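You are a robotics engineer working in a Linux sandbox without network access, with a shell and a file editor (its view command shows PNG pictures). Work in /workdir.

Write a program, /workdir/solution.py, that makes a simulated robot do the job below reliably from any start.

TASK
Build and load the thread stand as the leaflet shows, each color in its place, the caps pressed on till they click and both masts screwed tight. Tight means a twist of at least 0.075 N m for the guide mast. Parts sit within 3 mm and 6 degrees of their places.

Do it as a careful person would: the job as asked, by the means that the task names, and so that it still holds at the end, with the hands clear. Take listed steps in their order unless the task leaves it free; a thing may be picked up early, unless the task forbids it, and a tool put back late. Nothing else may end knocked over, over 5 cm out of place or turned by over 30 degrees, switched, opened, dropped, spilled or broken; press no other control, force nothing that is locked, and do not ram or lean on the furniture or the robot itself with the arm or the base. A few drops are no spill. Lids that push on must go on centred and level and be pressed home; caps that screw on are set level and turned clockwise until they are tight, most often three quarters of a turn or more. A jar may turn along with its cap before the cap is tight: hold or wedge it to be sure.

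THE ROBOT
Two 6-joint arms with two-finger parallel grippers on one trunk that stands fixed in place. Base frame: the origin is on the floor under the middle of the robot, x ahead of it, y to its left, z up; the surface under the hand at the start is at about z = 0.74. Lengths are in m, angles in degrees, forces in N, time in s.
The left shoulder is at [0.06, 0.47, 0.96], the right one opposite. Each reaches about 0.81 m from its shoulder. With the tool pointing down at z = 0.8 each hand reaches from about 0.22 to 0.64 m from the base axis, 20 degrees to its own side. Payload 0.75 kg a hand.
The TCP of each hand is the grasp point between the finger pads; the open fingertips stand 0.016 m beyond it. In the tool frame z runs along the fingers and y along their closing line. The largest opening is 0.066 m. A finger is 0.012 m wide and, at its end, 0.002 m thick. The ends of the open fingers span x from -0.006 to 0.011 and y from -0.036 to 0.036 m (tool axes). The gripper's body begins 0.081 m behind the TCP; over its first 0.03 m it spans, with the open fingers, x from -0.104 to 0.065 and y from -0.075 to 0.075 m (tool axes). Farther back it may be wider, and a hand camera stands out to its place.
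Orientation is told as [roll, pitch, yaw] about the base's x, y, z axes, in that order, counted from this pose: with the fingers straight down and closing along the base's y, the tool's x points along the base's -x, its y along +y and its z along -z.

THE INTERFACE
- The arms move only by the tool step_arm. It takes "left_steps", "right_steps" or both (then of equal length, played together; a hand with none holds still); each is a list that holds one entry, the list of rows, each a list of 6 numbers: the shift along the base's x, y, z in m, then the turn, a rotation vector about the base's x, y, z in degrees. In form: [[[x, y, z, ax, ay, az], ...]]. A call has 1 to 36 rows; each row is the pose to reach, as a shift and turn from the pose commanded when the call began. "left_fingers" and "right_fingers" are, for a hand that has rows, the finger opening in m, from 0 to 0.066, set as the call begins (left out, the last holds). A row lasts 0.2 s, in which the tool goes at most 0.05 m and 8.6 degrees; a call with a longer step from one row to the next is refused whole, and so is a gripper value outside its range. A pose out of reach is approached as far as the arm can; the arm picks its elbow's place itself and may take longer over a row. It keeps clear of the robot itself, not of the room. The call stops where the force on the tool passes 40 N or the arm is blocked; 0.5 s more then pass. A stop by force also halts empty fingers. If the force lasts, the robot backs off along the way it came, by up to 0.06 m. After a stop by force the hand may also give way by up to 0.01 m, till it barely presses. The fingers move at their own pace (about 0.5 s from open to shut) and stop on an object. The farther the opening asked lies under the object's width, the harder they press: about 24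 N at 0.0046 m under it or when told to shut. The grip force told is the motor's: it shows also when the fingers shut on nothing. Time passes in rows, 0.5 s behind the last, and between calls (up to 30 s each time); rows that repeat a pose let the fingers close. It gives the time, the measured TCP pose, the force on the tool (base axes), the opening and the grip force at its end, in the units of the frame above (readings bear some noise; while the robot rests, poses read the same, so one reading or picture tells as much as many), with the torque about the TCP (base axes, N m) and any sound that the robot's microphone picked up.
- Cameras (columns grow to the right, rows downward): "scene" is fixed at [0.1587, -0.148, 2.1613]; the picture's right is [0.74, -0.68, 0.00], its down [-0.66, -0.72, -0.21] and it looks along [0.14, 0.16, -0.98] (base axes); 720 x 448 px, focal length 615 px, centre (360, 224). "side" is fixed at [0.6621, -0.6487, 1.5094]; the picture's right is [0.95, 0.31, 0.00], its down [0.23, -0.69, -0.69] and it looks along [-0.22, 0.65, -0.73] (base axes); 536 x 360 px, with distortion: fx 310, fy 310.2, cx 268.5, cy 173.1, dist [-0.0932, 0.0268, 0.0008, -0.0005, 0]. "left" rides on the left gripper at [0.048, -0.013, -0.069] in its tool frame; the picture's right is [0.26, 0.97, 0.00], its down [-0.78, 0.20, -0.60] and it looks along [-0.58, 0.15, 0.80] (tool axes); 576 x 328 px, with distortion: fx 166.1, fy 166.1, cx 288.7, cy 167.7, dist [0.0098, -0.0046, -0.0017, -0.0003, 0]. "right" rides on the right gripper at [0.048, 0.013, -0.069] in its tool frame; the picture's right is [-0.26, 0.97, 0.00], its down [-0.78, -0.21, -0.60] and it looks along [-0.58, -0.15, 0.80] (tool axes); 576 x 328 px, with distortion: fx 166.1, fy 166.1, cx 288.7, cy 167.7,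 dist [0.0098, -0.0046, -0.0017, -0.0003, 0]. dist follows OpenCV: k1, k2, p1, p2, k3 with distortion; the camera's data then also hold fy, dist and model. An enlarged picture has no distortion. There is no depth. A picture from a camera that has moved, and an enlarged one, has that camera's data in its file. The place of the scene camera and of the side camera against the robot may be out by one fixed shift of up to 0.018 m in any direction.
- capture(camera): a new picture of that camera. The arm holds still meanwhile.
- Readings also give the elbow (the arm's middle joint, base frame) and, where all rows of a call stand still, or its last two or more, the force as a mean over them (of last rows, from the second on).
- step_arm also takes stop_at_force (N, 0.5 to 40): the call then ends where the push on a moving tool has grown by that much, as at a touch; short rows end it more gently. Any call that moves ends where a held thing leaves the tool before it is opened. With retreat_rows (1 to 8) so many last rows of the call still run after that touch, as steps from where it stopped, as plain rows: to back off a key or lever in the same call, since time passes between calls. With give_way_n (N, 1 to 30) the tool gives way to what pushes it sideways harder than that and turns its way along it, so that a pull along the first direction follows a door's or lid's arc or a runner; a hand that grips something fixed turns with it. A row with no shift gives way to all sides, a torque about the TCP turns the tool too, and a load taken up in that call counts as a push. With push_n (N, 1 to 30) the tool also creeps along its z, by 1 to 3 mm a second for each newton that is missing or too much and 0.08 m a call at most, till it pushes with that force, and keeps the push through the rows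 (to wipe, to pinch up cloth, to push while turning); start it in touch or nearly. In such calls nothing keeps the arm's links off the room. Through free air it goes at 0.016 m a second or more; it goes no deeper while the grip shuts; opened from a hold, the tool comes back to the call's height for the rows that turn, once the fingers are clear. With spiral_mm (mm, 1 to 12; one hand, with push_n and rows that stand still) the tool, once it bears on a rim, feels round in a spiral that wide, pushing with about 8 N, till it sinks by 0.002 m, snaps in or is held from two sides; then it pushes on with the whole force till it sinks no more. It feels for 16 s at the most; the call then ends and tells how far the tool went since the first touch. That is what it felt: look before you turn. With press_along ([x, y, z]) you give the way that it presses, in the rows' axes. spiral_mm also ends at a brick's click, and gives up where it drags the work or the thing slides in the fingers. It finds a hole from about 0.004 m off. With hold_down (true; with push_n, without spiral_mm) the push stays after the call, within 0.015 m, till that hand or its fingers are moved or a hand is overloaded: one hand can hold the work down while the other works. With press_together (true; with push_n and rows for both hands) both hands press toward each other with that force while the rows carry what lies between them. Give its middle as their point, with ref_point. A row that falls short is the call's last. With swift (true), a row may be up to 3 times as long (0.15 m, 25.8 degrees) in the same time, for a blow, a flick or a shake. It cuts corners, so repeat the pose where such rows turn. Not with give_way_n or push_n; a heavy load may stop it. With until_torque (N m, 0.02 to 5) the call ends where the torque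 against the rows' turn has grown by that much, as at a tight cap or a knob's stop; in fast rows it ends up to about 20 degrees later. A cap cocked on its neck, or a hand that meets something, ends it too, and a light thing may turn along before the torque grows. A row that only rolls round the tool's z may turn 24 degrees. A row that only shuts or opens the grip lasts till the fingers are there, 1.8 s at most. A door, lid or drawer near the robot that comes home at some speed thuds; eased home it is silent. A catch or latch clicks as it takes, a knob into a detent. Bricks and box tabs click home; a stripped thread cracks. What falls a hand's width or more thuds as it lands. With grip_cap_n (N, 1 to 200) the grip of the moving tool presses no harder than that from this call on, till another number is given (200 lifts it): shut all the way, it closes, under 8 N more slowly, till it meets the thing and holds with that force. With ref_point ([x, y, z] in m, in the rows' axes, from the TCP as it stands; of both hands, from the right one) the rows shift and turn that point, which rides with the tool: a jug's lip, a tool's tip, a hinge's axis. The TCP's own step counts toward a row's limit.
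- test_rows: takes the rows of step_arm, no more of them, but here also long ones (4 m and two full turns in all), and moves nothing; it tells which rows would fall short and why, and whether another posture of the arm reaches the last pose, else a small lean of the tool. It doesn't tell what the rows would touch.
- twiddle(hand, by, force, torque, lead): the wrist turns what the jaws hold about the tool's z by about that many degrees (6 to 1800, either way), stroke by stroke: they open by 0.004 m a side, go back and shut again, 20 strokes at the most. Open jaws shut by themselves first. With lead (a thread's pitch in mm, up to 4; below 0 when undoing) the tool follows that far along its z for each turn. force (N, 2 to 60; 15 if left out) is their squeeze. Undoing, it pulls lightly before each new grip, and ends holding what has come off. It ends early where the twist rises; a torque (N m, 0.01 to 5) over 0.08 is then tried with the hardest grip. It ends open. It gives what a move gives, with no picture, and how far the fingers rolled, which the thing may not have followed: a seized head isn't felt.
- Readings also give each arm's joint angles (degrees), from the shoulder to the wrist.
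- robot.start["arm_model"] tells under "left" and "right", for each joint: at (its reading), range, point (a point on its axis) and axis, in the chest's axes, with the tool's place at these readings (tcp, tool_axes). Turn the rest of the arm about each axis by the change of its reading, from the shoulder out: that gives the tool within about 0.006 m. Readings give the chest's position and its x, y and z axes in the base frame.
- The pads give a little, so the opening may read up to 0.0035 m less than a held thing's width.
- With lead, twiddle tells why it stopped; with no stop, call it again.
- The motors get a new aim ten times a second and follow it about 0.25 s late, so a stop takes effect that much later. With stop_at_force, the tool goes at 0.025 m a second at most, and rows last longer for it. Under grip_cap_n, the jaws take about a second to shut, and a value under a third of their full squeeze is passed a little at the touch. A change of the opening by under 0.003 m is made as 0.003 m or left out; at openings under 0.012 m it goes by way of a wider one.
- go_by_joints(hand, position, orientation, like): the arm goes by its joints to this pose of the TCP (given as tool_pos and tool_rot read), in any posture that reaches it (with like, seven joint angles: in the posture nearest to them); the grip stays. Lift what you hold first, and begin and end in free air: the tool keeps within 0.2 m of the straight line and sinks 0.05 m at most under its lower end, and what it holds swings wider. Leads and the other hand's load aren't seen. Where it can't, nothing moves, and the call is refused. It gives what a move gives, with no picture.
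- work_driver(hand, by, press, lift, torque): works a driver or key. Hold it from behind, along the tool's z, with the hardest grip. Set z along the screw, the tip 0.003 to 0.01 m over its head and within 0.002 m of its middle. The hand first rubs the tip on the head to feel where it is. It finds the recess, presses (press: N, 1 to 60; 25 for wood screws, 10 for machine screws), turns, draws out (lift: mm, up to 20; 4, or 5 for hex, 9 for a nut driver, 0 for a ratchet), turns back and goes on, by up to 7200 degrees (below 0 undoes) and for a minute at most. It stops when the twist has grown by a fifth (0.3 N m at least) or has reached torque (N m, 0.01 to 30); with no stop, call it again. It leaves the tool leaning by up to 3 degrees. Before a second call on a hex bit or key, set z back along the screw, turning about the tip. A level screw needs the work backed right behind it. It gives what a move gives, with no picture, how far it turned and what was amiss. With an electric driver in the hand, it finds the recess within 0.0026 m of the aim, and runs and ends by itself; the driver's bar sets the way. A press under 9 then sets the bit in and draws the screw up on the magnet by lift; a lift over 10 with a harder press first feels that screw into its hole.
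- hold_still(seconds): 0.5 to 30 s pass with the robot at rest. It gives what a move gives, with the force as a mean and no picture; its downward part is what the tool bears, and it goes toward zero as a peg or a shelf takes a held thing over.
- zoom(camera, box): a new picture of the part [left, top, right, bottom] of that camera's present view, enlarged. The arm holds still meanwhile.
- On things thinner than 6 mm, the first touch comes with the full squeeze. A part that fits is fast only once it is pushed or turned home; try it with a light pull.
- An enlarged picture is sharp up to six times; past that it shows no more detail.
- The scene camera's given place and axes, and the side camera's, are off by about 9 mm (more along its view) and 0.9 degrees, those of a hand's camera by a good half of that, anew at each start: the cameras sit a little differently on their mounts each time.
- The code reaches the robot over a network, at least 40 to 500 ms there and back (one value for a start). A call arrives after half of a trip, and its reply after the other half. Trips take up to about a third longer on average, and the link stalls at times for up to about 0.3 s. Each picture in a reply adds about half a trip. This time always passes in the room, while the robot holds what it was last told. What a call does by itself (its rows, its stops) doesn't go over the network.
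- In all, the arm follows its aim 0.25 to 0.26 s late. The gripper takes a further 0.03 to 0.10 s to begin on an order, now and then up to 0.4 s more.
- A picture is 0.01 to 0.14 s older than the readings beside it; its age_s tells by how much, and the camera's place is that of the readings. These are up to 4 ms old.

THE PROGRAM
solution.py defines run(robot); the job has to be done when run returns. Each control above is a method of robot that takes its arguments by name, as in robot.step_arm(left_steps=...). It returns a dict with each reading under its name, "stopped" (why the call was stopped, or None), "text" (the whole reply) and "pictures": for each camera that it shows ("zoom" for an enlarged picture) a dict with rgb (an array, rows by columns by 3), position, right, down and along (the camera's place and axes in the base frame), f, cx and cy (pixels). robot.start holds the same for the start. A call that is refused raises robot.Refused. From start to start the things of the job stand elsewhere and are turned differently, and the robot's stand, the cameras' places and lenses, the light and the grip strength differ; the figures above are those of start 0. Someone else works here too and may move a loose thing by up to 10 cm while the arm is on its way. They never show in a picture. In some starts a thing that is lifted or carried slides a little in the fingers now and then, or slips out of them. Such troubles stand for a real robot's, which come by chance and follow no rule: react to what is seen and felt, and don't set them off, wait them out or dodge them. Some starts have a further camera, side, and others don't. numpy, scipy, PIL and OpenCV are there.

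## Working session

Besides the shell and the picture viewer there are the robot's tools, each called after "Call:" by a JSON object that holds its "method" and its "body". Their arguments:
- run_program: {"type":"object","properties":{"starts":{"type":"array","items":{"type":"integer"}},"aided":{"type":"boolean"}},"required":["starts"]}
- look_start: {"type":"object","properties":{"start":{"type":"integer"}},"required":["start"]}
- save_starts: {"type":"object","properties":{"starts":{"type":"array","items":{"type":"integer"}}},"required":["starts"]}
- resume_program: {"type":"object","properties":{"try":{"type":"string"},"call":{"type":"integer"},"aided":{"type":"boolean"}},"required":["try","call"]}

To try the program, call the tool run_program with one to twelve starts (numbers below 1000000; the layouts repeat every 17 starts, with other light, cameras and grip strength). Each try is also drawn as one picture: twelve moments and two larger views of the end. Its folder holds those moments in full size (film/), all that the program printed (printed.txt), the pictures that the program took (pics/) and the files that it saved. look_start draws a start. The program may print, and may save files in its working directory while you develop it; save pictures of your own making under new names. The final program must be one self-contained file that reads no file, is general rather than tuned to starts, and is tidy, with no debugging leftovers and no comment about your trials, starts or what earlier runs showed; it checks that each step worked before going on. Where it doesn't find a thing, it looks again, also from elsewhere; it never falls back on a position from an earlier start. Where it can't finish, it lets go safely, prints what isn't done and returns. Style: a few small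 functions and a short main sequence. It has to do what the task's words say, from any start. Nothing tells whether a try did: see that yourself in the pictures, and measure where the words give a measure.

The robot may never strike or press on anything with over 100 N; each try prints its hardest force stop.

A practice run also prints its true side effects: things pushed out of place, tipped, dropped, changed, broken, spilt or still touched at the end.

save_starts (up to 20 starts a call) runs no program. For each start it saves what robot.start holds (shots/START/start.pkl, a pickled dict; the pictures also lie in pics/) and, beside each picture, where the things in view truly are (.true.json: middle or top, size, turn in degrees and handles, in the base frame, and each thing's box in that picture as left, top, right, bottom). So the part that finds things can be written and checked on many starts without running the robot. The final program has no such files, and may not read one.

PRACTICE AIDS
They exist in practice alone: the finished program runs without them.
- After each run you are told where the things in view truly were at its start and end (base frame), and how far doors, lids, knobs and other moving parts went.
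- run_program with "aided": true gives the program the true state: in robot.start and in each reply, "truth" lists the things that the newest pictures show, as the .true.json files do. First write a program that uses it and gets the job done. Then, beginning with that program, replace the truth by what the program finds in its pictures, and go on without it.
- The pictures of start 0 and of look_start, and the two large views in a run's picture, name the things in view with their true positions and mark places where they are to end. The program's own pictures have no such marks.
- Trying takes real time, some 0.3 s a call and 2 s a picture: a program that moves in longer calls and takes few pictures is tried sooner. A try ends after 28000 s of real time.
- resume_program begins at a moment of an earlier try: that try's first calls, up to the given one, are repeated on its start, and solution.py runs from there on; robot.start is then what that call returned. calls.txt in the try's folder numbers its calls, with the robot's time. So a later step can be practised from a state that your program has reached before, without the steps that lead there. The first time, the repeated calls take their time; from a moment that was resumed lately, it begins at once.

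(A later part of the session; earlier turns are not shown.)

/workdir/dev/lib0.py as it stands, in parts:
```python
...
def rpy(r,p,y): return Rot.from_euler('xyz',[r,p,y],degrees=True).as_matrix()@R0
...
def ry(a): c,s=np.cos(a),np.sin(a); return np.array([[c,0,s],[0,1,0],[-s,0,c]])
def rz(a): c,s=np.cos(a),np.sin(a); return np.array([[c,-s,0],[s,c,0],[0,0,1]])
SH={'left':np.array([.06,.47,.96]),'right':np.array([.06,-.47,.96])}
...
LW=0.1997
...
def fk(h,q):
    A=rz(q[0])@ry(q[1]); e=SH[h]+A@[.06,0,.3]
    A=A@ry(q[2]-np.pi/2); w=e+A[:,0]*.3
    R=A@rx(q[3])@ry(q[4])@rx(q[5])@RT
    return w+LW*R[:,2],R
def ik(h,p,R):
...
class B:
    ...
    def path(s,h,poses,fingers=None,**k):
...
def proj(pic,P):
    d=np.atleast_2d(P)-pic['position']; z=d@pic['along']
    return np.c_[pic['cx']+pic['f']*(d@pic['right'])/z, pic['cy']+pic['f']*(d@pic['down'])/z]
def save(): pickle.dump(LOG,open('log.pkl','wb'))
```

View /tmp/a.png

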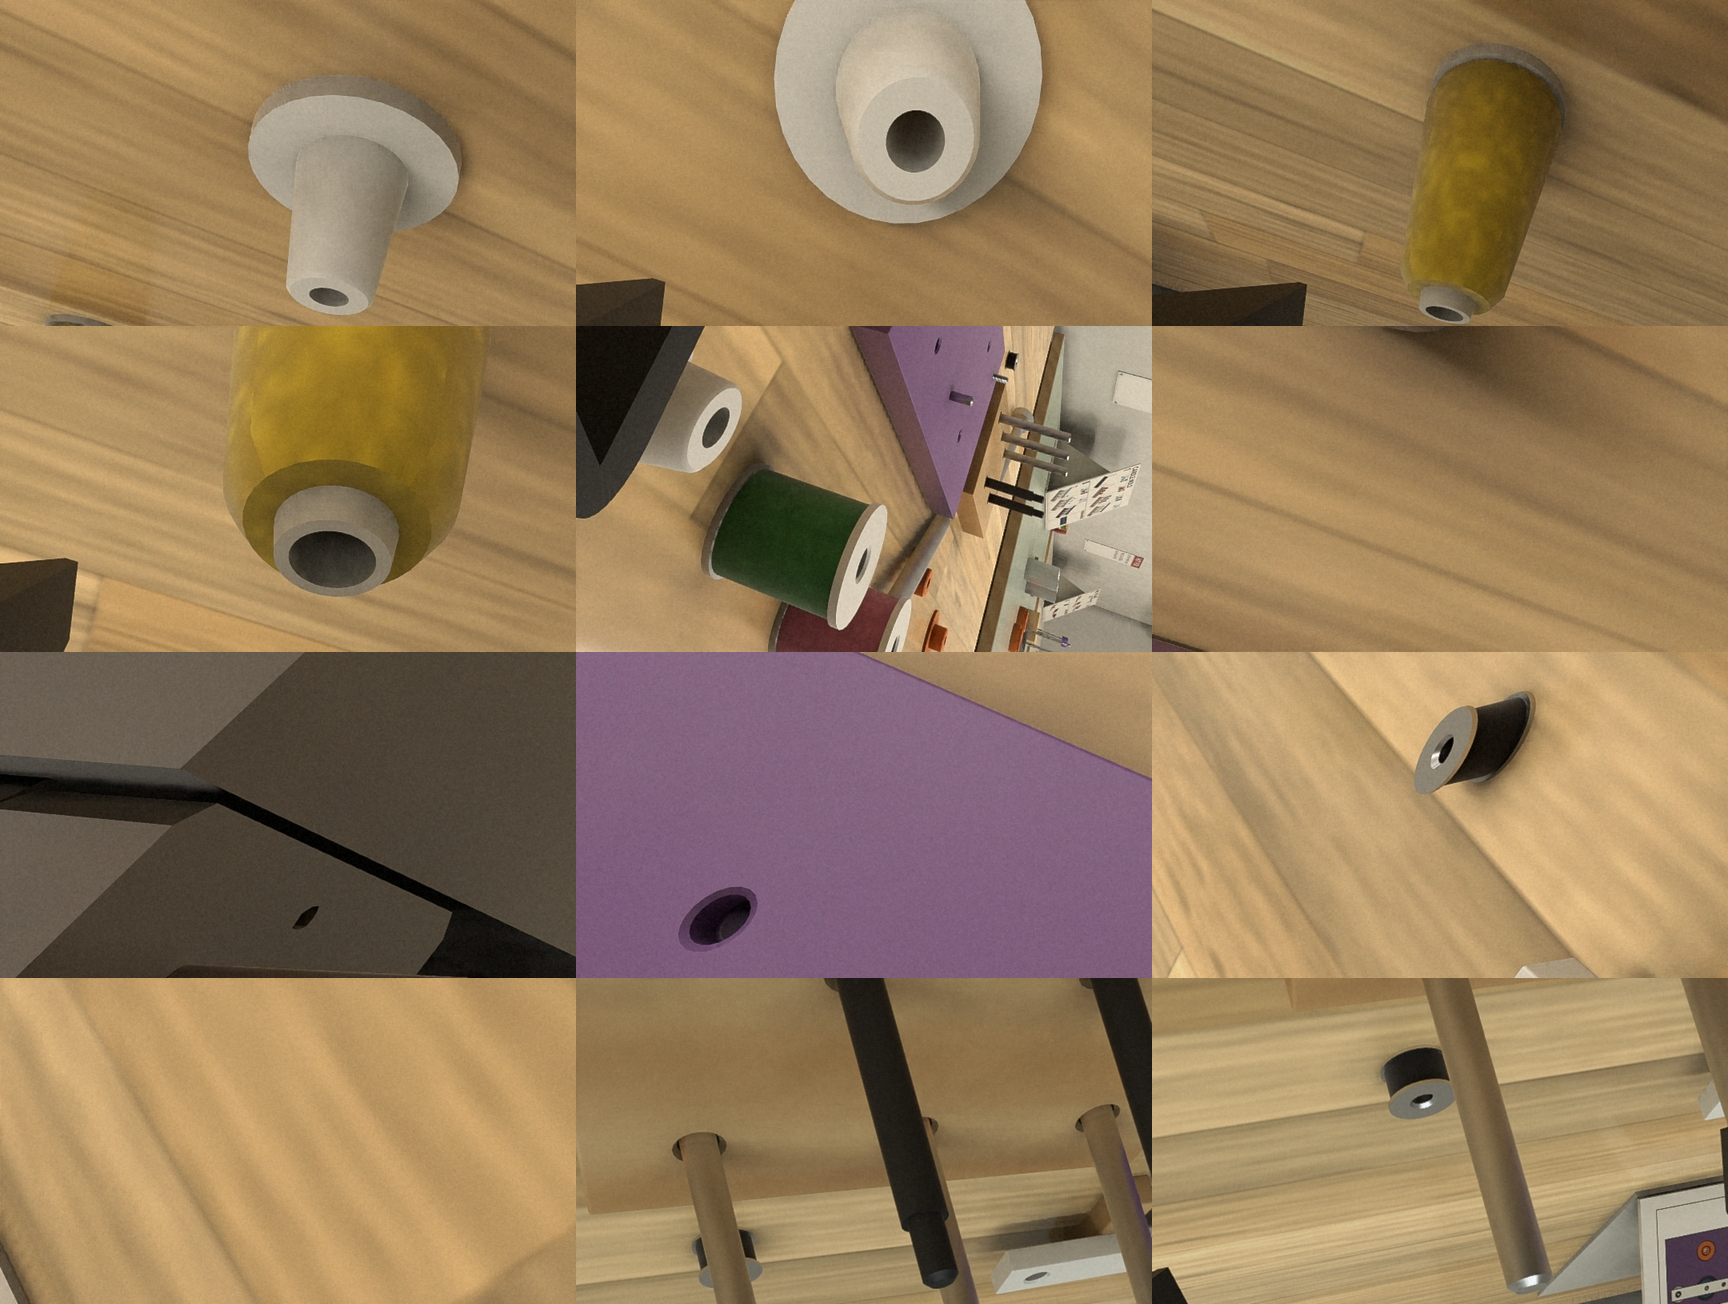

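View /tmp/b.png

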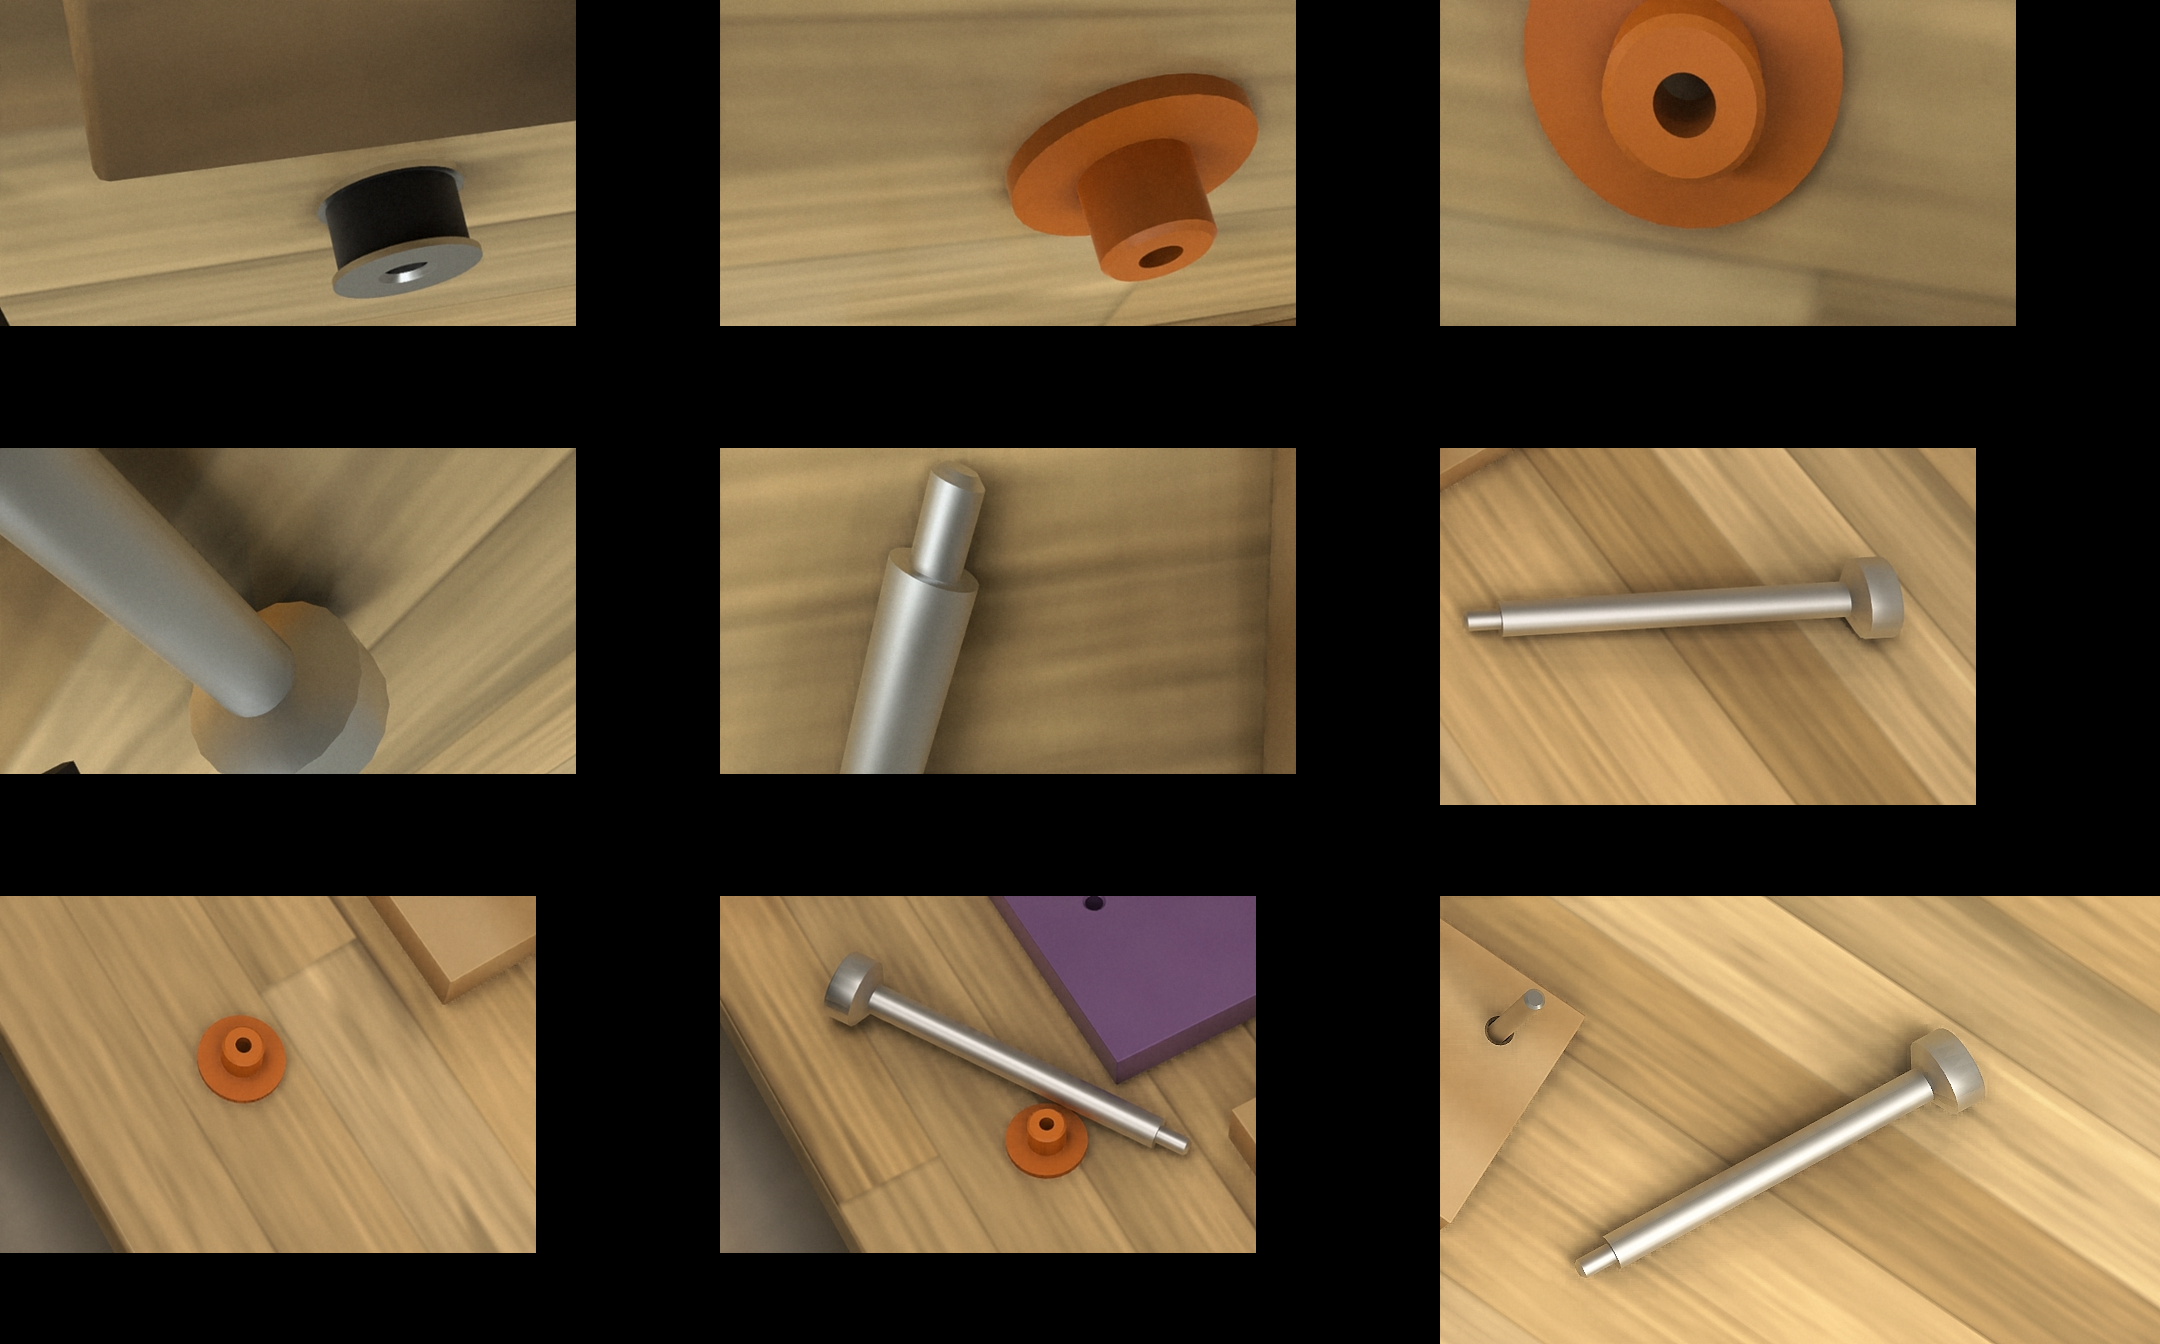

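```bash
cd /workdir; cat > dev/vis0.py <<'EOF'
import numpy as np, cv2
from scipy.spatial.transform import Rotation as Rot
MM=0.001
def frame(p=(0,0,0),R=np.eye(3)):
    T=np.eye(4); T[:3,:3]=R; T[:3,3]=p; return T
def inv(T): return frame(-T[:3,:3].T@T[:3,3],T[:3,:3].T)
def put(T,P): return np.asarray(P)@T[:3,:3].T+T[:3,3]
def twist(x): return frame(x[:3],cv2.Rodrigues(np.asarray(x[3:6],float))[0])
def untwist(T): return np.r_[T[:3,3],Rot.from_matrix(T[:3,:3]).as_rotvec()]
def unit(v): return v/(np.linalg.norm(v,axis=-1,keepdims=True)+1e-12)

class Lathe:
    def __init__(s,profile,rims=(),at=(0,0,0),plain=()):
        s.prof=np.array(profile,float).reshape(-1,2)*MM; s.at=np.array(at)*MM
        s.circles=np.array([p for i,p in enumerate(profile) if i not in plain]+list(rims),float).reshape(-1,2)*MM
        s.bands=np.array([np.r_[a,b] for a,b in zip(s.prof,s.prof[1:]) if b[1]>a[1]]).reshape(-1,4)
    def edges(s,eye,gap):
        e=eye-s.at; P=[];Tn=[]
        for r,z in s.circles:
            a=np.linspace(0,2*np.pi,max(10,int(2*np.pi*r/gap)),endpoint=False)
            P.append(np.c_[r*np.cos(a),r*np.sin(a),np.full(len(a),z)]); Tn.append(np.c_[-np.sin(a),np.cos(a),0*a])
        for r0,z0,r1,z1 in s.bands:
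            k=(r1-r0)/(z1-z0); c=(r0+k*(e[2]-z0))/(np.hypot(e[0],e[1])+1e-9)
            n=int((z1-z0)/gap+.3)
            if abs(c)<1 and n:
                t=(np.arange(n)+.5)/n
                for a in np.arctan2(e[1],e[0])+np.arccos(c)*np.array([1,-1]):
                    A=np.array([r0*np.cos(a),r0*np.sin(a),z0]);B=np.array([r1*np.cos(a),r1*np.sin(a),z1])
                    P.append(A+t[:,None]*(B-A)); Tn.append(np.tile(unit(B-A),(n,1)))
        return np.vstack(P)+s.at,np.vstack(Tn)
    def hides(s,eye,P,grow=-0.15*MM):
        if not len(s.bands): return np.zeros(len(P),bool)
        d=eye-P; p=P-s.at
        r0,z0,r1,z1=s.bands.T[:,:,None]; k=(r1-r0)/(z1-z0)
        dz=np.where(abs(d[:,2])<1e-9,1e-9,d[:,2])
        ta,tb=(z0-grow-p[:,2])/dz,(z1+grow-p[:,2])/dz
        lo,hi=np.maximum(np.minimum(ta,tb),0),np.minimum(np.maximum(ta,tb),1)
        r=r0+grow+k*(p[:,2]-z0); dr=k*dz
        A=d[:,0]**2+d[:,1]**2-dr**2; B=p[:,0]*d[:,0]+p[:,1]*d[:,1]-r*dr; C=p[:,0]**2+p[:,1]**2-r*r
        mid=np.clip(-B/np.where(A>1e-12,A,1e-12),lo,np.maximum(lo,hi))
        low=np.minimum.reduce([A*t*t+2*B*t+C for t in (lo,hi,mid)])
        return ((lo<hi)&(low<0)).any(0)
class Box:
    def __init__(s,lo,hi): s.lo,s.hi=np.array(lo)*MM,np.array(hi)*MM
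    def edges(s,eye,gap):
        P=[];Tn=[]
        for a in range(3):
            n=max(1,int((s.hi[a]-s.lo[a])/gap/2))
            for u in (s.lo,s.hi):
                for v in (s.lo,s.hi):
                    p=np.zeros((n,3)); p[:,a]=s.lo[a]+(np.arange(n)+.5)/n*(s.hi[a]-s.lo[a])
                    p[:,(a+1)%3]=u[(a+1)%3]; p[:,(a+2)%3]=v[(a+2)%3]
                    P.append(p);Tn.append(np.tile(np.eye(3)[a],(n,1)))
        return np.vstack(P),np.vstack(Tn)
    def hides(s,eye,P,grow=-0.15*MM):
        d=eye-P; d=np.where(abs(d)<1e-9,1e-9,d)
        ta,tb=(s.lo-grow-P)/d,(s.hi+grow-P)/d
        return np.maximum(np.minimum(ta,tb).max(1),0)<np.minimum(np.maximum(ta,tb).min(1),1)
class Shape:
    def __init__(s,*solids): s.solids=solids
    def hides(s,eye,P,grow=-0.15*MM): return np.any([k.hides(eye,P,grow) for k in s.solids],0)
    def edges(s,eye,gap):
        P,Tn=(np.vstack(x) for x in zip(*[k.edges(eye,gap) for k in s.solids]))
        m=~s.hides(eye,P); return P[m],Tn[m]

class View:
    def __init__(s,pic,blur=1.0):
        s.f,s.c=pic['f'],np.array([pic['cx']-.5,pic['cy']-.5]); s.rgb=pic['rgb']
        if pic.get('dist') is not None:
            K=np.array([[s.f,0,s.c[0]],[0,pic.get('fy',s.f),s.c[1]],[0,0,1]]); K2=K.copy(); K2[1,1]=s.f
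            s.rgb=cv2.undistort(s.rgb,K,np.array(pic['dist']),None,K2)
        U,_,V=np.linalg.svd(np.c_[pic['right'],pic['down'],pic['along']])
        s.read=frame(pic['position'],U@V); s.T=s.read.copy()
        s.lab=cv2.cvtColor(s.rgb.astype(np.float32)/255,cv2.COLOR_RGB2Lab)
        s.size=np.array(s.rgb.shape[1::-1]); s.cache={}; s.mask=None
    def pix(s,Pc): return s.c+s.f*Pc[...,:2]/np.maximum(Pc[...,2:],1e-3)
    def project(s,P): return s.pix(put(inv(s.T),P))
    def ray(s,uv): return np.r_[(np.asarray(uv)-s.c)/s.f,1]@s.T[:3,:3].T
    def on_plane(s,uv,z): d=s.ray(uv); return s.T[:3,3]+d*(z-s.T[2,3])/d[2]
    def tensor(s,blur):
        if blur not in s.cache:
            g=cv2.GaussianBlur(s.lab,(0,0),blur)*np.float32([1,1.5,1.5])
            gx,gy=cv2.Scharr(g,-1,1,0)*blur/13,cv2.Scharr(g,-1,0,1)*blur/13
            s.cache[blur]=np.dstack([(gx*gx).sum(2),(gx*gy).sum(2),(gy*gy).sum(2)])
        return s.cache[blur]
    def contrast(s,uv,n,blur):
        "uv (N,K,2), n (N,2)"
        J=cv2.remap(s.tensor(blur),uv.astype(np.float32),None,cv2.INTER_LINEAR)
        nx,ny=n[:,:1],n[:,1:]
        across=J[...,0]*nx*nx+2*J[...,1]*nx*ny+J[...,2]*ny*ny
        return np.sqrt(np.maximum(across-2*(J[...,0]+J[...,2]-across),0))
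    def outline(s,shape,C,gap=5,hiders=()):
        "C: object in camera frame"
        eye=inv(C)[:3,3]
        P,Tn=shape.edges(eye,gap*max(np.linalg.norm(eye),.05)/s.f)
        Pc=put(C,P); uv=s.pix(Pc); t=unit(s.pix(put(C,P+Tn*1e-4))-uv)
        m=(Pc[:,2]>.01)&(uv>3).all(1)&(uv<s.size-4).all(1)
        for sh,H in hiders:
            Hi=inv(H); m&=~sh.hides(Hi[:3,3],put(Hi,Pc),1*MM)
        if s.mask is not None:
            k=np.clip(uv,0,s.size-1).astype(int); m&=~s.mask[k[:,1],k[:,0]]
        return P[m],uv[m],np.c_[-t[:,1],t[:,0]][m]
    def match(s,uv,n,reach,blur):
        k=np.arange(-int(reach*2)-1,int(reach*2)+2)*.5
        e=s.contrast(uv[:,None]+k[None,:,None]*n[:,None],n,blur)
        pk=(e[:,1:-1]>e[:,:-2])&(e[:,1:-1]>=e[:,2:])
        sc=np.where(pk,np.minimum(e[:,1:-1],12+.2*e[:,1:-1])*np.exp(-(k[1:-1]/reach)**2),0)
        j=sc.argmax(1)+1; i=np.arange(len(uv)); a,b,c=e[i,j-1],e[i,j],e[i,j+1]
        off=k[j]+.25*(a-c)/np.minimum(a-2*b+c,-1e-6)
        w=np.where(sc.max(1)>0,np.clip((b-1.5)/6,0,1),0)
        return uv+np.where(w>0,off,0)[:,None]*n,w
    def slide(s,uv,n,reach,blur):
        k=np.arange(-reach,reach+.1,max(1,blur*.8)); g=np.stack(np.meshgrid(k,k),-1).reshape(-1,2)
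        e=np.minimum(s.contrast(uv[:,None]+g[None],n,blur),10).mean(0)
        return g[e.argmax()],e.max()

def solve(res,x,iters=3,step=1e-5):
    for _ in range(iters):
        r=res(x); J=np.array([(res(x+d)-r)/step for d in np.eye(len(x))*step]).T
        H=J.T@J; x=x-np.linalg.solve(H,J.T@r)
    return x,H

def fit(items,x,sig,stages=((6,1.5),(4,1.5),(3,1),(2,1),(1.5,1),(1.5,1)),x0=None,gap=5):
    "items: (view, shape or shape(x), C(x), hiders)"
    x0=x*0 if x0 is None else x0
    for reach,blur in stages:
        M=[]
        for v,sh,C,hid in items:
            P,uv,n=v.outline(sh,C(x),gap,hid)
            if len(P)<3: continue
            q,w=v.match(uv,n,reach,blur); M.append((v,C,P,q,n,w))
        for it in range(3):
            R=lambda x:np.concatenate([((v.pix(put(C(x),P))-q)*n).sum(1) for v,C,P,q,n,w in M])
            r=R(x); w0=np.concatenate([m[-1] for m in M]); w=np.sqrt(w0/(1+(r/(reach*(.6 if it==0 else .25)))**2))
            x,H=solve(lambda x:np.r_[R(x)*w,(x-x0)/sig],x,1)
    r=R(x); return x,H,(w0*(abs(r)<.8)).sum()/len(r),len(r)
def draw(v,uvs,scale=2):
    im=cv2.resize(v.rgb,None,fx=scale,fy=scale,interpolation=cv2.INTER_CUBIC)
    for uv,col in zip(uvs,[(0,255,0),(0,255,255),(255,0,0),(255,0,255),(255,255,0)]*9):
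        for p in uv: cv2.circle(im,tuple(int(a) for a in ((p+.5)*scale-.5)*16),12,col,-1,cv2.LINE_AA,4)
    return im
EOF
cat > /tmp/m.py <<'EOF'
import sys; sys.path.insert(0,'dev')
from lib0 import *; from vis0 import *
from PIL import Image
L=pickle.load(open('runs/004_start2/log.pkl','rb'))
E=[e for e in L if e['name'] in('zoom','capture')]
pics=[list(e['r']['pictures'].values())[0] for e in E]
HOLES=[(35,70),(35,0),(35,-70),(-35,70),(-35,-70)]
def base(th=20,rc=5.3,bot=True):
    return Shape(Box((-70,-150,-th if bot else -0.01),(70,150,0)),*[Lathe([],[(rc,0)],(x,y,0)) for x,y in HOLES])
Tb=frame([.465,.05,.76])
V=[View(p) for p in pics[1:4]]
for th in (16,18,20,22):
  for rc in (5,5.25,5.5):
    x,H,s,n=fit([(v,base(th,rc),lambda x,v=v:inv(v.read)@Tb@twist(x),()) for v in V],np.array([-.0185,.0027,0,0,0,.0155]),np.array([.05]*3+[.03]*3))
    print(th,rc,np.round(x[:3]*1000,1),np.round(x[3:]/D,2),round(s,3),n)
v=V[1]; Image.fromarray(draw(v,[v.outline(base(20,5.25),inv(v.read)@Tb@twist(x))[1]])).save('/tmp/a.png')
EOF
time python3 /tmp/m.py
```

```text
16 5 [-18.6   2.2  -1.2] [0.03 0.8  1.03] 0.635 663
16 5.25 [-18.9   2.1   0.4] [-0.32  1.05  0.96] 0.693 676
16 5.5 [-19.4   2.    2.5] [-0.69  1.4   0.87] 0.716 688
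18 5 [-18.5   2.2  -1.6] [0.09 0.76 1.04] 0.77 665
18 5.25 [-18.6   2.2  -0.9] [-0.14  0.87  0.99] 0.767 678
18 5.5 [-18.7   2.3  -0.6] [-0.28  0.92  0.96] 0.726 690
20 5 [-17.8   2.5  -4.5] [0.68 0.29 1.15] 0.781 666
20 5.25 [-17.9   2.7  -4.4] [0.4  0.29 1.09] 0.77 680
20 5.5 [-17.5   3.4  -6.3] [ 0.19 -0.02  1.06] 0.732 679
22 5 [-16.8   3.   -9.4] [ 1.81 -0.66  1.38] 0.755 669
22 5.25 [-16.8   3.5  -9.3] [ 1.24 -0.61  1.26] 0.725 681
22 5.5 [-16.9   3.9  -9.1] [ 0.52 -0.59  1.11] 0.715 681
real	0m1.663s
user	0m1.618s
sys	0m0.174s
```

```bash
cd /workdir; cat > /tmp/m.py <<'EOF'
import sys; sys.path.insert(0,'dev')
from lib0 import *; from vis0 import *
from PIL import Image
L=pickle.load(open('runs/004_start2/log.pkl','rb'))
E=[e for e in L if e['name'] in('zoom','capture')]
pics=[list(e['r']['pictures'].values())[0] for e in E]
HOLES=[(35,70),(35,0),(35,-70),(-35,70),(-35,-70)]
def base(th=20,rc=5.3,bot=True):
    return Shape(Box((-70,-150,-th if bot else -0.01),(70,150,0)),*[Lathe([],[(rc,0)],(x,y,0)) for x,y in HOLES])
Tb=frame([.465,.05,.76])
def fingers(v):
    ch=np.hypot(v.lab[...,1],v.lab[...,2])
    m=((ch<9)&(v.lab[...,0]<42)).astype(np.uint8); k=int(v.f/166*7)|1
    return cv2.dilate(cv2.morphologyEx(m,cv2.MORPH_OPEN,np.ones((k,k),np.uint8)),np.ones((k+2,k+2),np.uint8))>0
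out=[];ims=[]
for i in range(13,len(pics),2):
    h=E[i]['k']['camera']; V=[View(pics[i]),View(pics[i+1])]
    for v in V: v.mask=fingers(v)
    v=V[0]; sh=base()
    P,uv,n=v.outline(sh,inv(v.read)@Tb,3); g,s=v.slide(uv,n,22,2)
    x=np.array([0,0,0,g[1]/v.f,-g[0]/v.f,0])*.8
    C=lambda x:inv(v.read@twist(x))@Tb
    sig=np.array([.02]*3+[.1]*3)
    x,H,s,n=fit([(v,sh,C,())],x,sig,((10,2),(8,2),(5,1.5),(3,1)))
    x,H,s,n=fit([(w,sh,C,()) for w in V],x,sig,gap=3)
    sc=[fit([(V[1],base(th,5.3),C,())],x,sig,((2,1),(1.5,1)),gap=3)[2] for th in (18,19,20,21,22)]
    r=E[i]['last']; q=ik(h,np.array(r[h+'_tool_pos']),rpy(*r[h+'_tool_rot']))
    Rt=rpy(*r[h+'_tool_rot']); Tt=frame(r[h+'_tool_pos'],Rt); Ttrue=v.read@twist(x)@inv(v.read)@Tt
    e=untwist(inv(Tt)@Ttrue)
    print(h[0],np.round(q/D).astype(int),'tool err',np.round(e[:3]*1e3,1),np.round(e[3:]/D,2),round(s,2),n,np.round(sc,2))
    out.append(dict(h=h,r=r,cmd=E[i]['cmd'][h],read=v.read,true=v.read@twist(x),H=H,s=s,n=n))
    ims.append(draw(V[1],[V[1].outline(sh,C(x))[1]],1))
pickle.dump(out,open('/tmp/cal2.pkl','wb'))
EOF
time python3 /tmp/m.py
```

```text
l [-46  31  72   1  72 -55] tool err [  2.7 -12.1  -7.4] [ 1.44 -2.31 -2.26] 0.62 398 [0.62 0.62 0.62 0.61 0.59]
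l [-51  56  39   6  67  20] tool err [ -6.3 -11.5  -8.7] [-1.26 -1.98 -2.21] 0.79 256 [0.84 0.84 0.84 0.84 0.84]
l [-38  27  82 -20  53  59] tool err [-4.  -9.3 -6. ] [-2.06 -0.67 -1.8 ] 0.72 288 [0.69 0.69 0.69 0.69 0.69]
l [-55  30  80  11  46  -9] tool err [ -4.1 -12.3 -11.4] [ 0.56 -2.32 -1.94] 0.8 344 [0.8  0.79 0.79 0.79 0.71]
l [-43  47  51  -6  67  57] tool err [-5.3 -7.8 -7.1] [-1.97 -0.79 -2.16] 0.77 255 [0.78 0.78 0.78 0.78 0.78]
l [-52  41  75  25  39 -71] tool err [  0.4 -14.5   5.7] [-1.93 -3.15 -2.91] 0.55 278 [0.6 0.6 0.6 0.6 0.6]
l [-46  39  72   0  65  12] tool err [ -7.5 -11.7  -8.7] [-0.8  -1.24 -2.63] 0.6 352 [0.6  0.59 0.59 0.59 0.58]
l [-61  25 100  53  39 -90] tool err [  4.5 -17.8 -13.1] [ 2.54 -1.13 -1.87] 0.76 349 [0.74 0.74 0.74 0.74 0.74]
l [-44  28  81  -8  42  34] tool err [-4.2 -8.9 -8. ] [-0.84 -1.88 -1.91] 0.8 237 [0.82 0.82 0.82 0.82 0.82]
l [-56  21 108  43  30 -72] tool err [ -2.2 -21.8   6.2] [-1.75 -0.22  0.58] 0.23 531 [0.22 0.21 0.21 0.21 0.23]
l [-51  30  85   1  51  35] tool err [-6.3 -8.9 -9.2] [-1.09 -1.45 -1.99] 0.77 403 [0.81 0.8  0.81 0.8  0.75]
l [-46  44  46   1  88 -64] tool err [  3.8 -11.5  -7.6] [ 1.73 -2.15 -2.57] 0.73 329 [0.69 0.69 0.69 0.69 0.69]
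l [-53  32  86   5  41  21] tool err [ -6.6 -11.1  -9.7] [-0.67 -1.87 -1.85] 0.82 400 [0.8  0.79 0.79 0.7  0.64]
l [-56  34  68   6  68  -1] tool err [ -4.3 -10.9 -10.8] [-0.06 -2.17 -2.23] 0.78 369 [0.77 0.77 0.77 0.76 0.72]
l [-43  16 110 -20  31  79] tool err [-5.1 -6.2 -7.8] [-1.43 -0.19 -1.77] 0.76 391 [0.84 0.83 0.81 0.8  0.8 ]
l [-46  37  59  -3  68  54] tool err [-4.1 -6.8 -8. ] [-1.66 -1.23 -2.21] 0.71 244 [0.73 0.73 0.73 0.73 0.73]
l [-47  43  49   8  72 -44] tool err [  3.3  -9.5 -10.7] [ 2.01 -2.81 -2.13] 0.78 220 [0.77 0.77 0.77 0.77 0.77]
l [-47  35  81  13  43  16] tool err [ -5.9 -15.2  -8.9] [-2.26 -2.63 -1.62] 0.82 291 [0.84 0.84 0.84 0.84 0.84]
l [-44  24  94 -19  43  60] tool err [-4.9 -7.6 -7.3] [-1.41 -0.73 -1.91] 0.69 387 [0.75 0.73 0.72 0.75 0.74]
l [-36  26  89 -32  47 111] tool err [-3.2 -5.5 -5.3] [-1.07  1.   -1.9 ] 0.87 283 [0.85 0.85 0.85 0.85 0.85]
l [-41  45  50 -12  67  39] tool err [-3.2 -8.  -6.7] [-1.25 -1.56 -2.26] 0.81 234 [0.82 0.82 0.82 0.82 0.82]
l [-55  20  96  19  46 -46] tool err [ -1.1 -17.8 -10.7] [ 1.03 -1.89 -2.01] 0.84 466 [0.73 0.78 0.81 0.64 0.61]
l [-50  21  88  -1  54  29] tool err [-5.5 -8.1 -9.8] [-0.81 -1.62 -2.1 ] 0.76 359 [0.8  0.8  0.79 0.79 0.78]
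l [-52  18 106   8  33  23] tool err [ -8.6 -11.3  -9. ] [-0.93 -1.86 -1.78] 0.86 414 [0.83 0.82 0.83 0.75 0.64]
r [ 45  44  56  27  58 -53] tool err [-5.6  0.9 -7.5] [ 1.67 -3.56  4.61] 0.84 255 [0.85 0.85 0.85 0.85 0.85]
r [ 41  39  74  27  44 -65] tool err [-4.  -1.3 -7.4] [ 2.8  -2.62  5.04] 0.84 266 [0.85 0.85 0.85 0.85 0.85]
r [39 33 79 24 41  7] tool err [-4.9  7.9 -9.2] [-0.92 -3.08  5.27] 0.78 220 [0.78 0.78 0.78 0.78 0.78]
r [53 43 65  0 41 42] tool err [-1.   6.3 -6.9] [-3.3  -1.18  5.34] 0.71 295 [0.75 0.74 0.74 0.75 0.75]
r [ 48  38  71  11  56 -69] tool err [-6.6  0.1 -5.3] [ 2.59 -2.7   4.93] 0.79 322 [0.77 0.77 0.77 0.77 0.77]
r [ 65  46  54 -21  57  24] tool err [-1.8 11.5 -5.7] [-2.65 -1.44  4.96] 0.83 400 [0.74 0.77 0.78 0.64 0.63]
r [ 44  38  65  12  62 -60] tool err [-6.4  1.3 -5.8] [ 1.89 -3.2   4.71] 0.83 323 [0.82 0.82 0.82 0.82 0.82]
r [ 54  35  68   5  57 -53] tool err [-7.4  1.5 -6.4] [ 1.38 -3.34  4.88] 0.72 322 [0.69 0.68 0.68 0.68 0.69]
r [51 33 89 28 23 -5] tool err [-6.9  0.8 -7.4] [-0.47 -3.18  5.55] 0.81 429 [0.76 0.78 0.78 0.71 0.7 ]
r [ 62  36  69 -20  45   4] tool err [-4.3  6.4 -8.2] [-1.97 -2.57  5.39] 0.86 279 [0.86 0.87 0.86 0.83 0.74]
r [48 39 78 20 20  8] tool err [-3.6  2.7 -8.9] [-0.92 -4.    4.75] 0.76 260 [0.76 0.76 0.76 0.76 0.76]
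r [ 49  40  61   8  64 -25] tool err [-10.    4.9  -7. ] [-0.94 -2.78  5.13] 0.69 353 [0.64 0.64 0.62 0.61 0.61]
r [ 63  39  80 -43  32  80] tool err [ 3.1  7.4 11.7] [0.69 4.11 2.28] 0.13 446 [0.14 0.14 0.13 0.13 0.13]
r [ 52  38  71 -11  50  55] tool err [-3.8 -7.8 23.2] [-1.33  7.76  6.38] 0.3 303 [0.26 0.26 0.26 0.26 0.26]
r [ 52  60  21   6  89 -43] tool err [-11.6   6.3  -8.5] [ 1.71 -4.1   3.73] 0.55 273 [0.79 0.79 0.79 0.79 0.79]
r [52 40 65 -5 52 29] tool err [-1.2  7.3 -5.9] [-3.19 -1.53  4.99] 0.71 353 [0.73 0.74 0.74 0.73 0.73]
r [57 33 81 -3 32 22] tool err [-4.8  7.7 -6.9] [-1.98 -2.08  5.49] 0.8 433 [0.74 0.76 0.77 0.66 0.61]
r [ 46  45  49  12  65 -45] tool err [-5.3  3.5 -6.5] [ 1.03 -3.7   4.5 ] 0.86 241 [0.85 0.85 0.85 0.85 0.85]
r [ 47  42  75  29  35 -63] tool err [-5.7 -0.9 -5.7] [ 3.36 -2.4   4.93] 0.79 330 [0.74 0.74 0.74 0.74 0.74]
r [51 44 60 -9 46 25] tool err [-2.  11.  -7.5] [-1.6  -1.93  5.28] 0.77 258 [0.78 0.78 0.78 0.78 0.78]
r [52 45 58 -8 56 -2] tool err [-1.8 -5.5 -9.4] [-4.25 -0.75  5.84] 0.63 288 [0.63 0.63 0.64 0.63 0.63]
r [ 63  39  75 -26  42   1] tool err [-11.5   0.9   4.8] [-2.49 -2.59  5.49] 0.58 363 [0.57 0.58 0.59 0.57 0.57]
r [ 47  37  71   5  46 -25] tool err [-5.2  3.5 -7.2] [ 0.11 -3.32  5.21] 0.82 285 [0.81 0.81 0.81 0.81 0.81]
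r [44 43 66 13 47 -9] tool err [-4.2  3.7 -6.4] [-1.05 -3.5   5.01] 0.8 308 [0.79 0.79 0.79 0.79 0.79]
real	0m5.546s
user	0m5.596s
sys	0m0.276s
```

```bash
cd /workdir; cat > /tmp/m2.py <<'EOF'
import sys; sys.path.insert(0,'dev')
from lib0 import *; from vis0 import *
from scipy.optimize import least_squares
np.set_printoptions(linewidth=200,suppress=True)
O=[o for o in pickle.load(open('/tmp/cal2.pkl','rb')) if o['s']>.66]
def lever(h,q):
    "gravity moment arm on each joint (approx)"
    def hgt(q):
        p,R=fk(h,q); A=rz(q[0])@ry(q[1]); e=SH[h]+A@[.06,0,.3]; w=p-LW*R[:,2]
        return (.8*(e[2]+SH[h][2])/2+.75*(e[2]+w[2])/2+.9*(w+R@[-.01,0,.09])[2])*9.81
    return np.array([(hgt(q-d)-hgt(q+d))/2e-4 for d in np.eye(6)*1e-4])
for h in SH:
    S=[o for o in O if o['h']==h]
    # exact mount from readings
    Ms=np.array([untwist(inv(frame(o['r'][h+'_tool_pos'],rpy(*o['r'][h+'_tool_rot'])))@o['read']) for o in S]); M=twist(Ms.mean(0)); print(h,'mount',Ms.mean(0).round(4),Ms.std(0).round(4))
    for o in S:
        T=o['read']@inv(M); o['q']=ik(h,T[:3,3],T[:3,:3]); o['g']=lever(h,o['q']); o['dq']=ik(h,*o['cmd'])-o['q']
        o['W']=np.linalg.cholesky(np.linalg.inv(np.linalg.inv(o['H'])*4+np.diag([1e-4]*3+[3e-4]*3)**2)).T
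    print('cmd-q deg\n',np.round(np.array([o['dq'] for o in S]).T/D,2))
    for use in ['','g','b','gb','gs','gbs']:
        def err(x,o):
            q=o['q']+x[:6]+('g' in use)*x[15:21]*o['g']+('b' in use)*x[21:27]*np.tanh(o['dq']/.002)+('s' in use)*(x[27:33]*np.sin(o['q'])+x[33:39]*np.cos(o['q']))
            T=frame(x[12:15])@frame(*fk(h,q))@M@twist(x[6:12])
            return untwist(inv(o['true'])@T)
        sig=np.r_[[.05]*6,[.005]*3,[.01]*3,[.001]*3,[.01]*6,[.01]*6,[.01]*12]
        f=lambda x:np.r_[np.concatenate([o['W']@err(x,o) for o in S]),x/sig]
        r=least_squares(f,np.zeros(39),loss='soft_l1',x_scale=sig); x=r.x
        Er=np.array([err(x,o) for o in S])
        print(use,'cost',round(r.cost),'off',(x[:6]/D).round(2),'mount',(x[6:9]*1e3).round(1),(x[9:12]/D).round(2),'sh',(x[12:15]*1e3).round(1),'g',(x[15:21]/D).round(2),'b',(x[21:27]/D).round(2),'s',(x[27:]/D).round(2))
        print('   med err',(np.median(abs(Er[:,:3]),0)*1e3).round(2),(np.median(abs(Er[:,3:]),0)/D).round(2))
EOF
time python3 /tmp/m2.py
```

```text
left mount [ 0.0487 -0.0127 -0.0692 -0.543  -0.4186  1.2626] [0.0003 0.0006 0.0002 0.0008 0.001  0.0005]
cmd-q deg
 [[-0.46 -0.09 -0.53 -0.23 -0.27 -0.47 -0.21  0.12 -0.58 -0.42 -0.38 -0.56 -0.34 -0.38 -0.24 -0.1  -0.66 -0.41 -0.47 -0.72]
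 [ 0.51 -2.72  0.8  -0.01 -1.18  0.24  0.39  1.26 -1.53  0.67 -1.84 -0.02  1.   -1.83 -2.    0.14  0.06 -1.32  0.62 -1.02]
 [-1.26  1.57 -1.34 -0.16 -0.96 -0.23 -0.34 -2.33 -0.51 -0.92  0.71  0.19 -1.95 -0.07  0.63  0.29 -0.36 -0.55 -0.59 -0.37]
 [ 1.44  0.82  1.58  1.15 -0.56  1.85  1.31 -0.18  1.95  1.09  1.8   1.6   0.62  2.31  1.24 -0.27  1.55  0.84  1.7   3.2 ]
 [-0.27 -2.23  0.22 -0.92  0.6  -0.82 -0.8   1.2  -0.3   0.18 -2.23 -1.38  1.14 -0.45 -1.65 -2.24 -0.74  0.4  -0.59 -0.57]
 [-0.58 -0.21 -1.56 -0.76  0.27 -1.96 -1.24 -0.34 -1.71 -0.96 -1.69 -1.32 -0.67 -1.83 -0.81  0.47 -1.12 -1.1  -1.65 -3.53]]
 cost 39 off [-0.44  0.03 -0.11  1.15 -1.93 -3.03] mount [-5.9  2.1 -7.2] [-0.23 -0.22 -0.22] sh [-6.2 -0.8 -0.3] g [0. 0. 0. 0. 0. 0.] b [0. 0. 0. 0. 0. 0.] s [0. 0. 0. 0. 0. 0. 0. 0. 0. 0. 0. 0.]
   med err [1.14 1.06 0.49] [0.18 0.23 0.25]
g cost 39 off [-0.44 -0.06  0.06  1.15 -1.9  -3.04] mount [-6.   2.  -7.1] [-0.25 -0.22 -0.21] sh [-6.  -0.8 -0.2] g [-0.    0.01 -0.04  0.13  0.01 -0.11] b [0. 0. 0. 0. 0. 0.] s [0. 0. 0. 0. 0. 0. 0. 0. 0. 0. 0. 0.]
   med err [1.14 1.05 0.48] [0.18 0.22 0.25]
b cost 39 off [-0.47  0.06 -0.13  1.18 -1.93 -3.06] mount [-5.9  2.3 -7.3] [-0.23 -0.24 -0.23] sh [-6.1 -0.6 -0.4] g [-0. -0. -0.  0.  0.  0.] b [-0.02 -0.   -0.01  0.    0.01  0.02] s [0. 0. 0. 0. 0. 0. 0. 0. 0. 0. 0. 0.]
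   med err [1.15 1.   0.5 ] [0.19 0.22 0.23]
gb cost 38 off [-0.48 -0.08  0.06  1.18 -1.91 -3.07] mount [-6.   2.1 -7.2] [-0.25 -0.25 -0.23] sh [-5.9 -0.8 -0.3] g [ 0.    0.01 -0.04  0.15 -0.   -0.1 ] b [-0.02 -0.   -0.01 -0.    0.01  0.02] s [0. 0. 0. 0. 0. 0. 0. 0. 0. 0. 0. 0.]
   med err [1.15 1.01 0.51] [0.19 0.22 0.24]
gs cost 36 off [-0.35  0.56  0.03  1.18 -1.95 -3.06] mount [-5.8  1.9 -6.8] [-0.23 -0.23 -0.22] sh [-5.8 -1.  -0.5] g [-0.   -0.06 -0.04  0.13 -0.08 -0.08] b [-0. -0. -0.  0.  0.  0.] s [ 0.2   0.12  0.16 -0.   -0.09 -0.01  0.05 -0.3   0.22 -0.02  0.22 -0.03]
   med err [1.2  1.04 0.44] [0.18 0.22 0.23]
gbs cost 35 off [-0.38  0.39  0.18  1.22 -1.99 -3.11] mount [-5.8  1.8 -6.7] [-0.26 -0.24 -0.23] sh [-5.2 -1.1 -0.5] g [ 0.   -0.05 -0.04  0.16 -0.08 -0.07] b [-0.02 -0.01 -0.01  0.01  0.    0.03] s [ 0.26  0.07  0.1  -0.04 -0.06 -0.01  0.08 -0.28  0.24 -0.05  0.25  0.01]
   med err [1.2  1.03 0.44] [0.2  0.2  0.21]
right mount [ 0.048   0.0128 -0.0704 -0.4483 -0.5801  1.7597] [0.0003 0.0003 0.0002 0.0013 0.0006 0.0004]
cmd-q deg
 [[ 0.67  0.34  0.07  0.18  0.23  0.5   0.36  0.53  0.05  0.63  0.13  0.49  0.32  0.43  0.3   0.53  0.29  0.23  0.25]
 [-0.31 -2.41 -1.9   1.25 -2.56  0.9  -2.69 -2.26 -1.81  0.64  0.52 -1.6  -1.78 -1.59 -0.42 -2.44  0.91 -2.19  0.3 ]
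 [ 0.97  1.11 -0.29 -2.63  1.13 -1.53  1.21  0.58 -0.3  -0.71 -0.35 -0.32 -0.69 -0.69  0.88  1.01 -1.78 -0.19 -0.51]
 [-1.12 -0.95 -0.81 -0.8  -1.2  -1.39 -1.24 -1.46 -1.95 -2.54 -1.27 -1.4  -0.77 -1.17 -1.29 -1.28 -0.85 -1.91 -1.25]
 [-2.23 -2.39 -0.02  1.35 -1.99  0.87 -1.71 -1.62 -0.24  0.17 -0.12 -0.46  0.33  0.26 -1.46 -2.26  1.04 -0.75 -0.19]
 [ 0.4   0.53  0.82  0.89  0.62  1.55  0.74  1.23  2.3   2.38  1.82  0.77  0.88  1.03  0.59  0.77  1.12  1.6   1.36]]
 cost 59 off [-0.82  0.62 -0.97  2.59 -2.85  2.61] mount [ 2.3  2.7 -2.7] [ 0.32 -0.22 -0.09] sh [-12.1  -3.2  -0.1] g [0. 0. 0. 0. 0. 0.] b [0. 0. 0. 0. 0. 0.] s [0. 0. 0. 0. 0. 0. 0. 0. 0. 0. 0. 0.]
   med err [0.93 0.61 0.75] [0.15 0.17 0.11]
g cost 56 off [-0.74 -0.11 -0.67  2.57 -2.91  2.68] mount [ 2.2  2.5 -2.6] [ 0.3  -0.22 -0.09] sh [-10.7  -2.7  -0.8] g [-0.    0.05  0.03  0.07 -0.08 -0.17] b [0. 0. 0. 0. 0. 0.] s [0. 0. 0. 0. 0. 0. 0. 0. 0. 0. 0. 0.]
   med err [1.02 0.53 0.76] [0.13 0.17 0.11]
b cost 56 off [-0.86  0.48 -0.84  2.48 -2.88  2.56] mount [ 2.3  2.5 -2.5] [ 0.34 -0.22 -0.08] sh [-12.   -3.1  -0.5] g [-0. -0.  0. -0.  0.  0.] b [ 0.05  0.01  0.01 -0.08  0.01  0.08] s [0. 0. 0. 0. 0. 0. 0. 0. 0. 0. 0. 0.]
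   med err [0.96 0.59 0.72] [0.16 0.18 0.11]
gb cost 55 off [-0.8   0.07 -0.66  2.48 -2.89  2.6 ] mount [ 2.2  2.4 -2.5] [ 0.32 -0.22 -0.09] sh [-11.1  -2.8  -0.9] g [ 0.    0.03  0.01  0.07 -0.04 -0.17] b [ 0.04  0.01  0.   -0.08  0.    0.08] s [0. 0. 0. 0. 0. 0. 0. 0. 0. 0. 0. 0.]
   med err [0.97 0.52 0.73] [0.14 0.17 0.1 ]
gs cost 55 off [-0.46  0.38 -0.58  2.62 -2.86  2.68] mount [ 2.2  2.2 -2.4] [ 0.28 -0.22 -0.08] sh [-10.5  -2.3  -0.9] g [ 0.   -0.02  0.06 -0.05 -0.07 -0.09] b [ 0. -0. -0. -0.  0. -0.] s [-0.22  0.13 -0.06 -0.12 -0.12  0.   -0.17 -0.15  0.11 -0.05  0.   -0.01]
   med err [1.05 0.53 0.71] [0.11 0.16 0.1 ]
gbs cost 54 off [-0.56  0.43 -0.03  2.46 -2.76  2.61] mount [ 2.   1.9 -2.1] [ 0.27 -0.18 -0.06] sh [-10.9  -1.8  -1.2] g [-0.   -0.04 -0.01 -0.03 -0.01 -0.09] b [ 0.08  0.01  0.   -0.08  0.01  0.08] s [-0.21  0.11 -0.31 -0.13 -0.19 -0.   -0.24 -0.11  0.1  -0.01 -0.01 -0.03]
   med err [0.89 0.65 0.66] [0.13 0.15 0.1 ]
real	0m20.947s
user	0m21.060s
sys	0m0.060s
```

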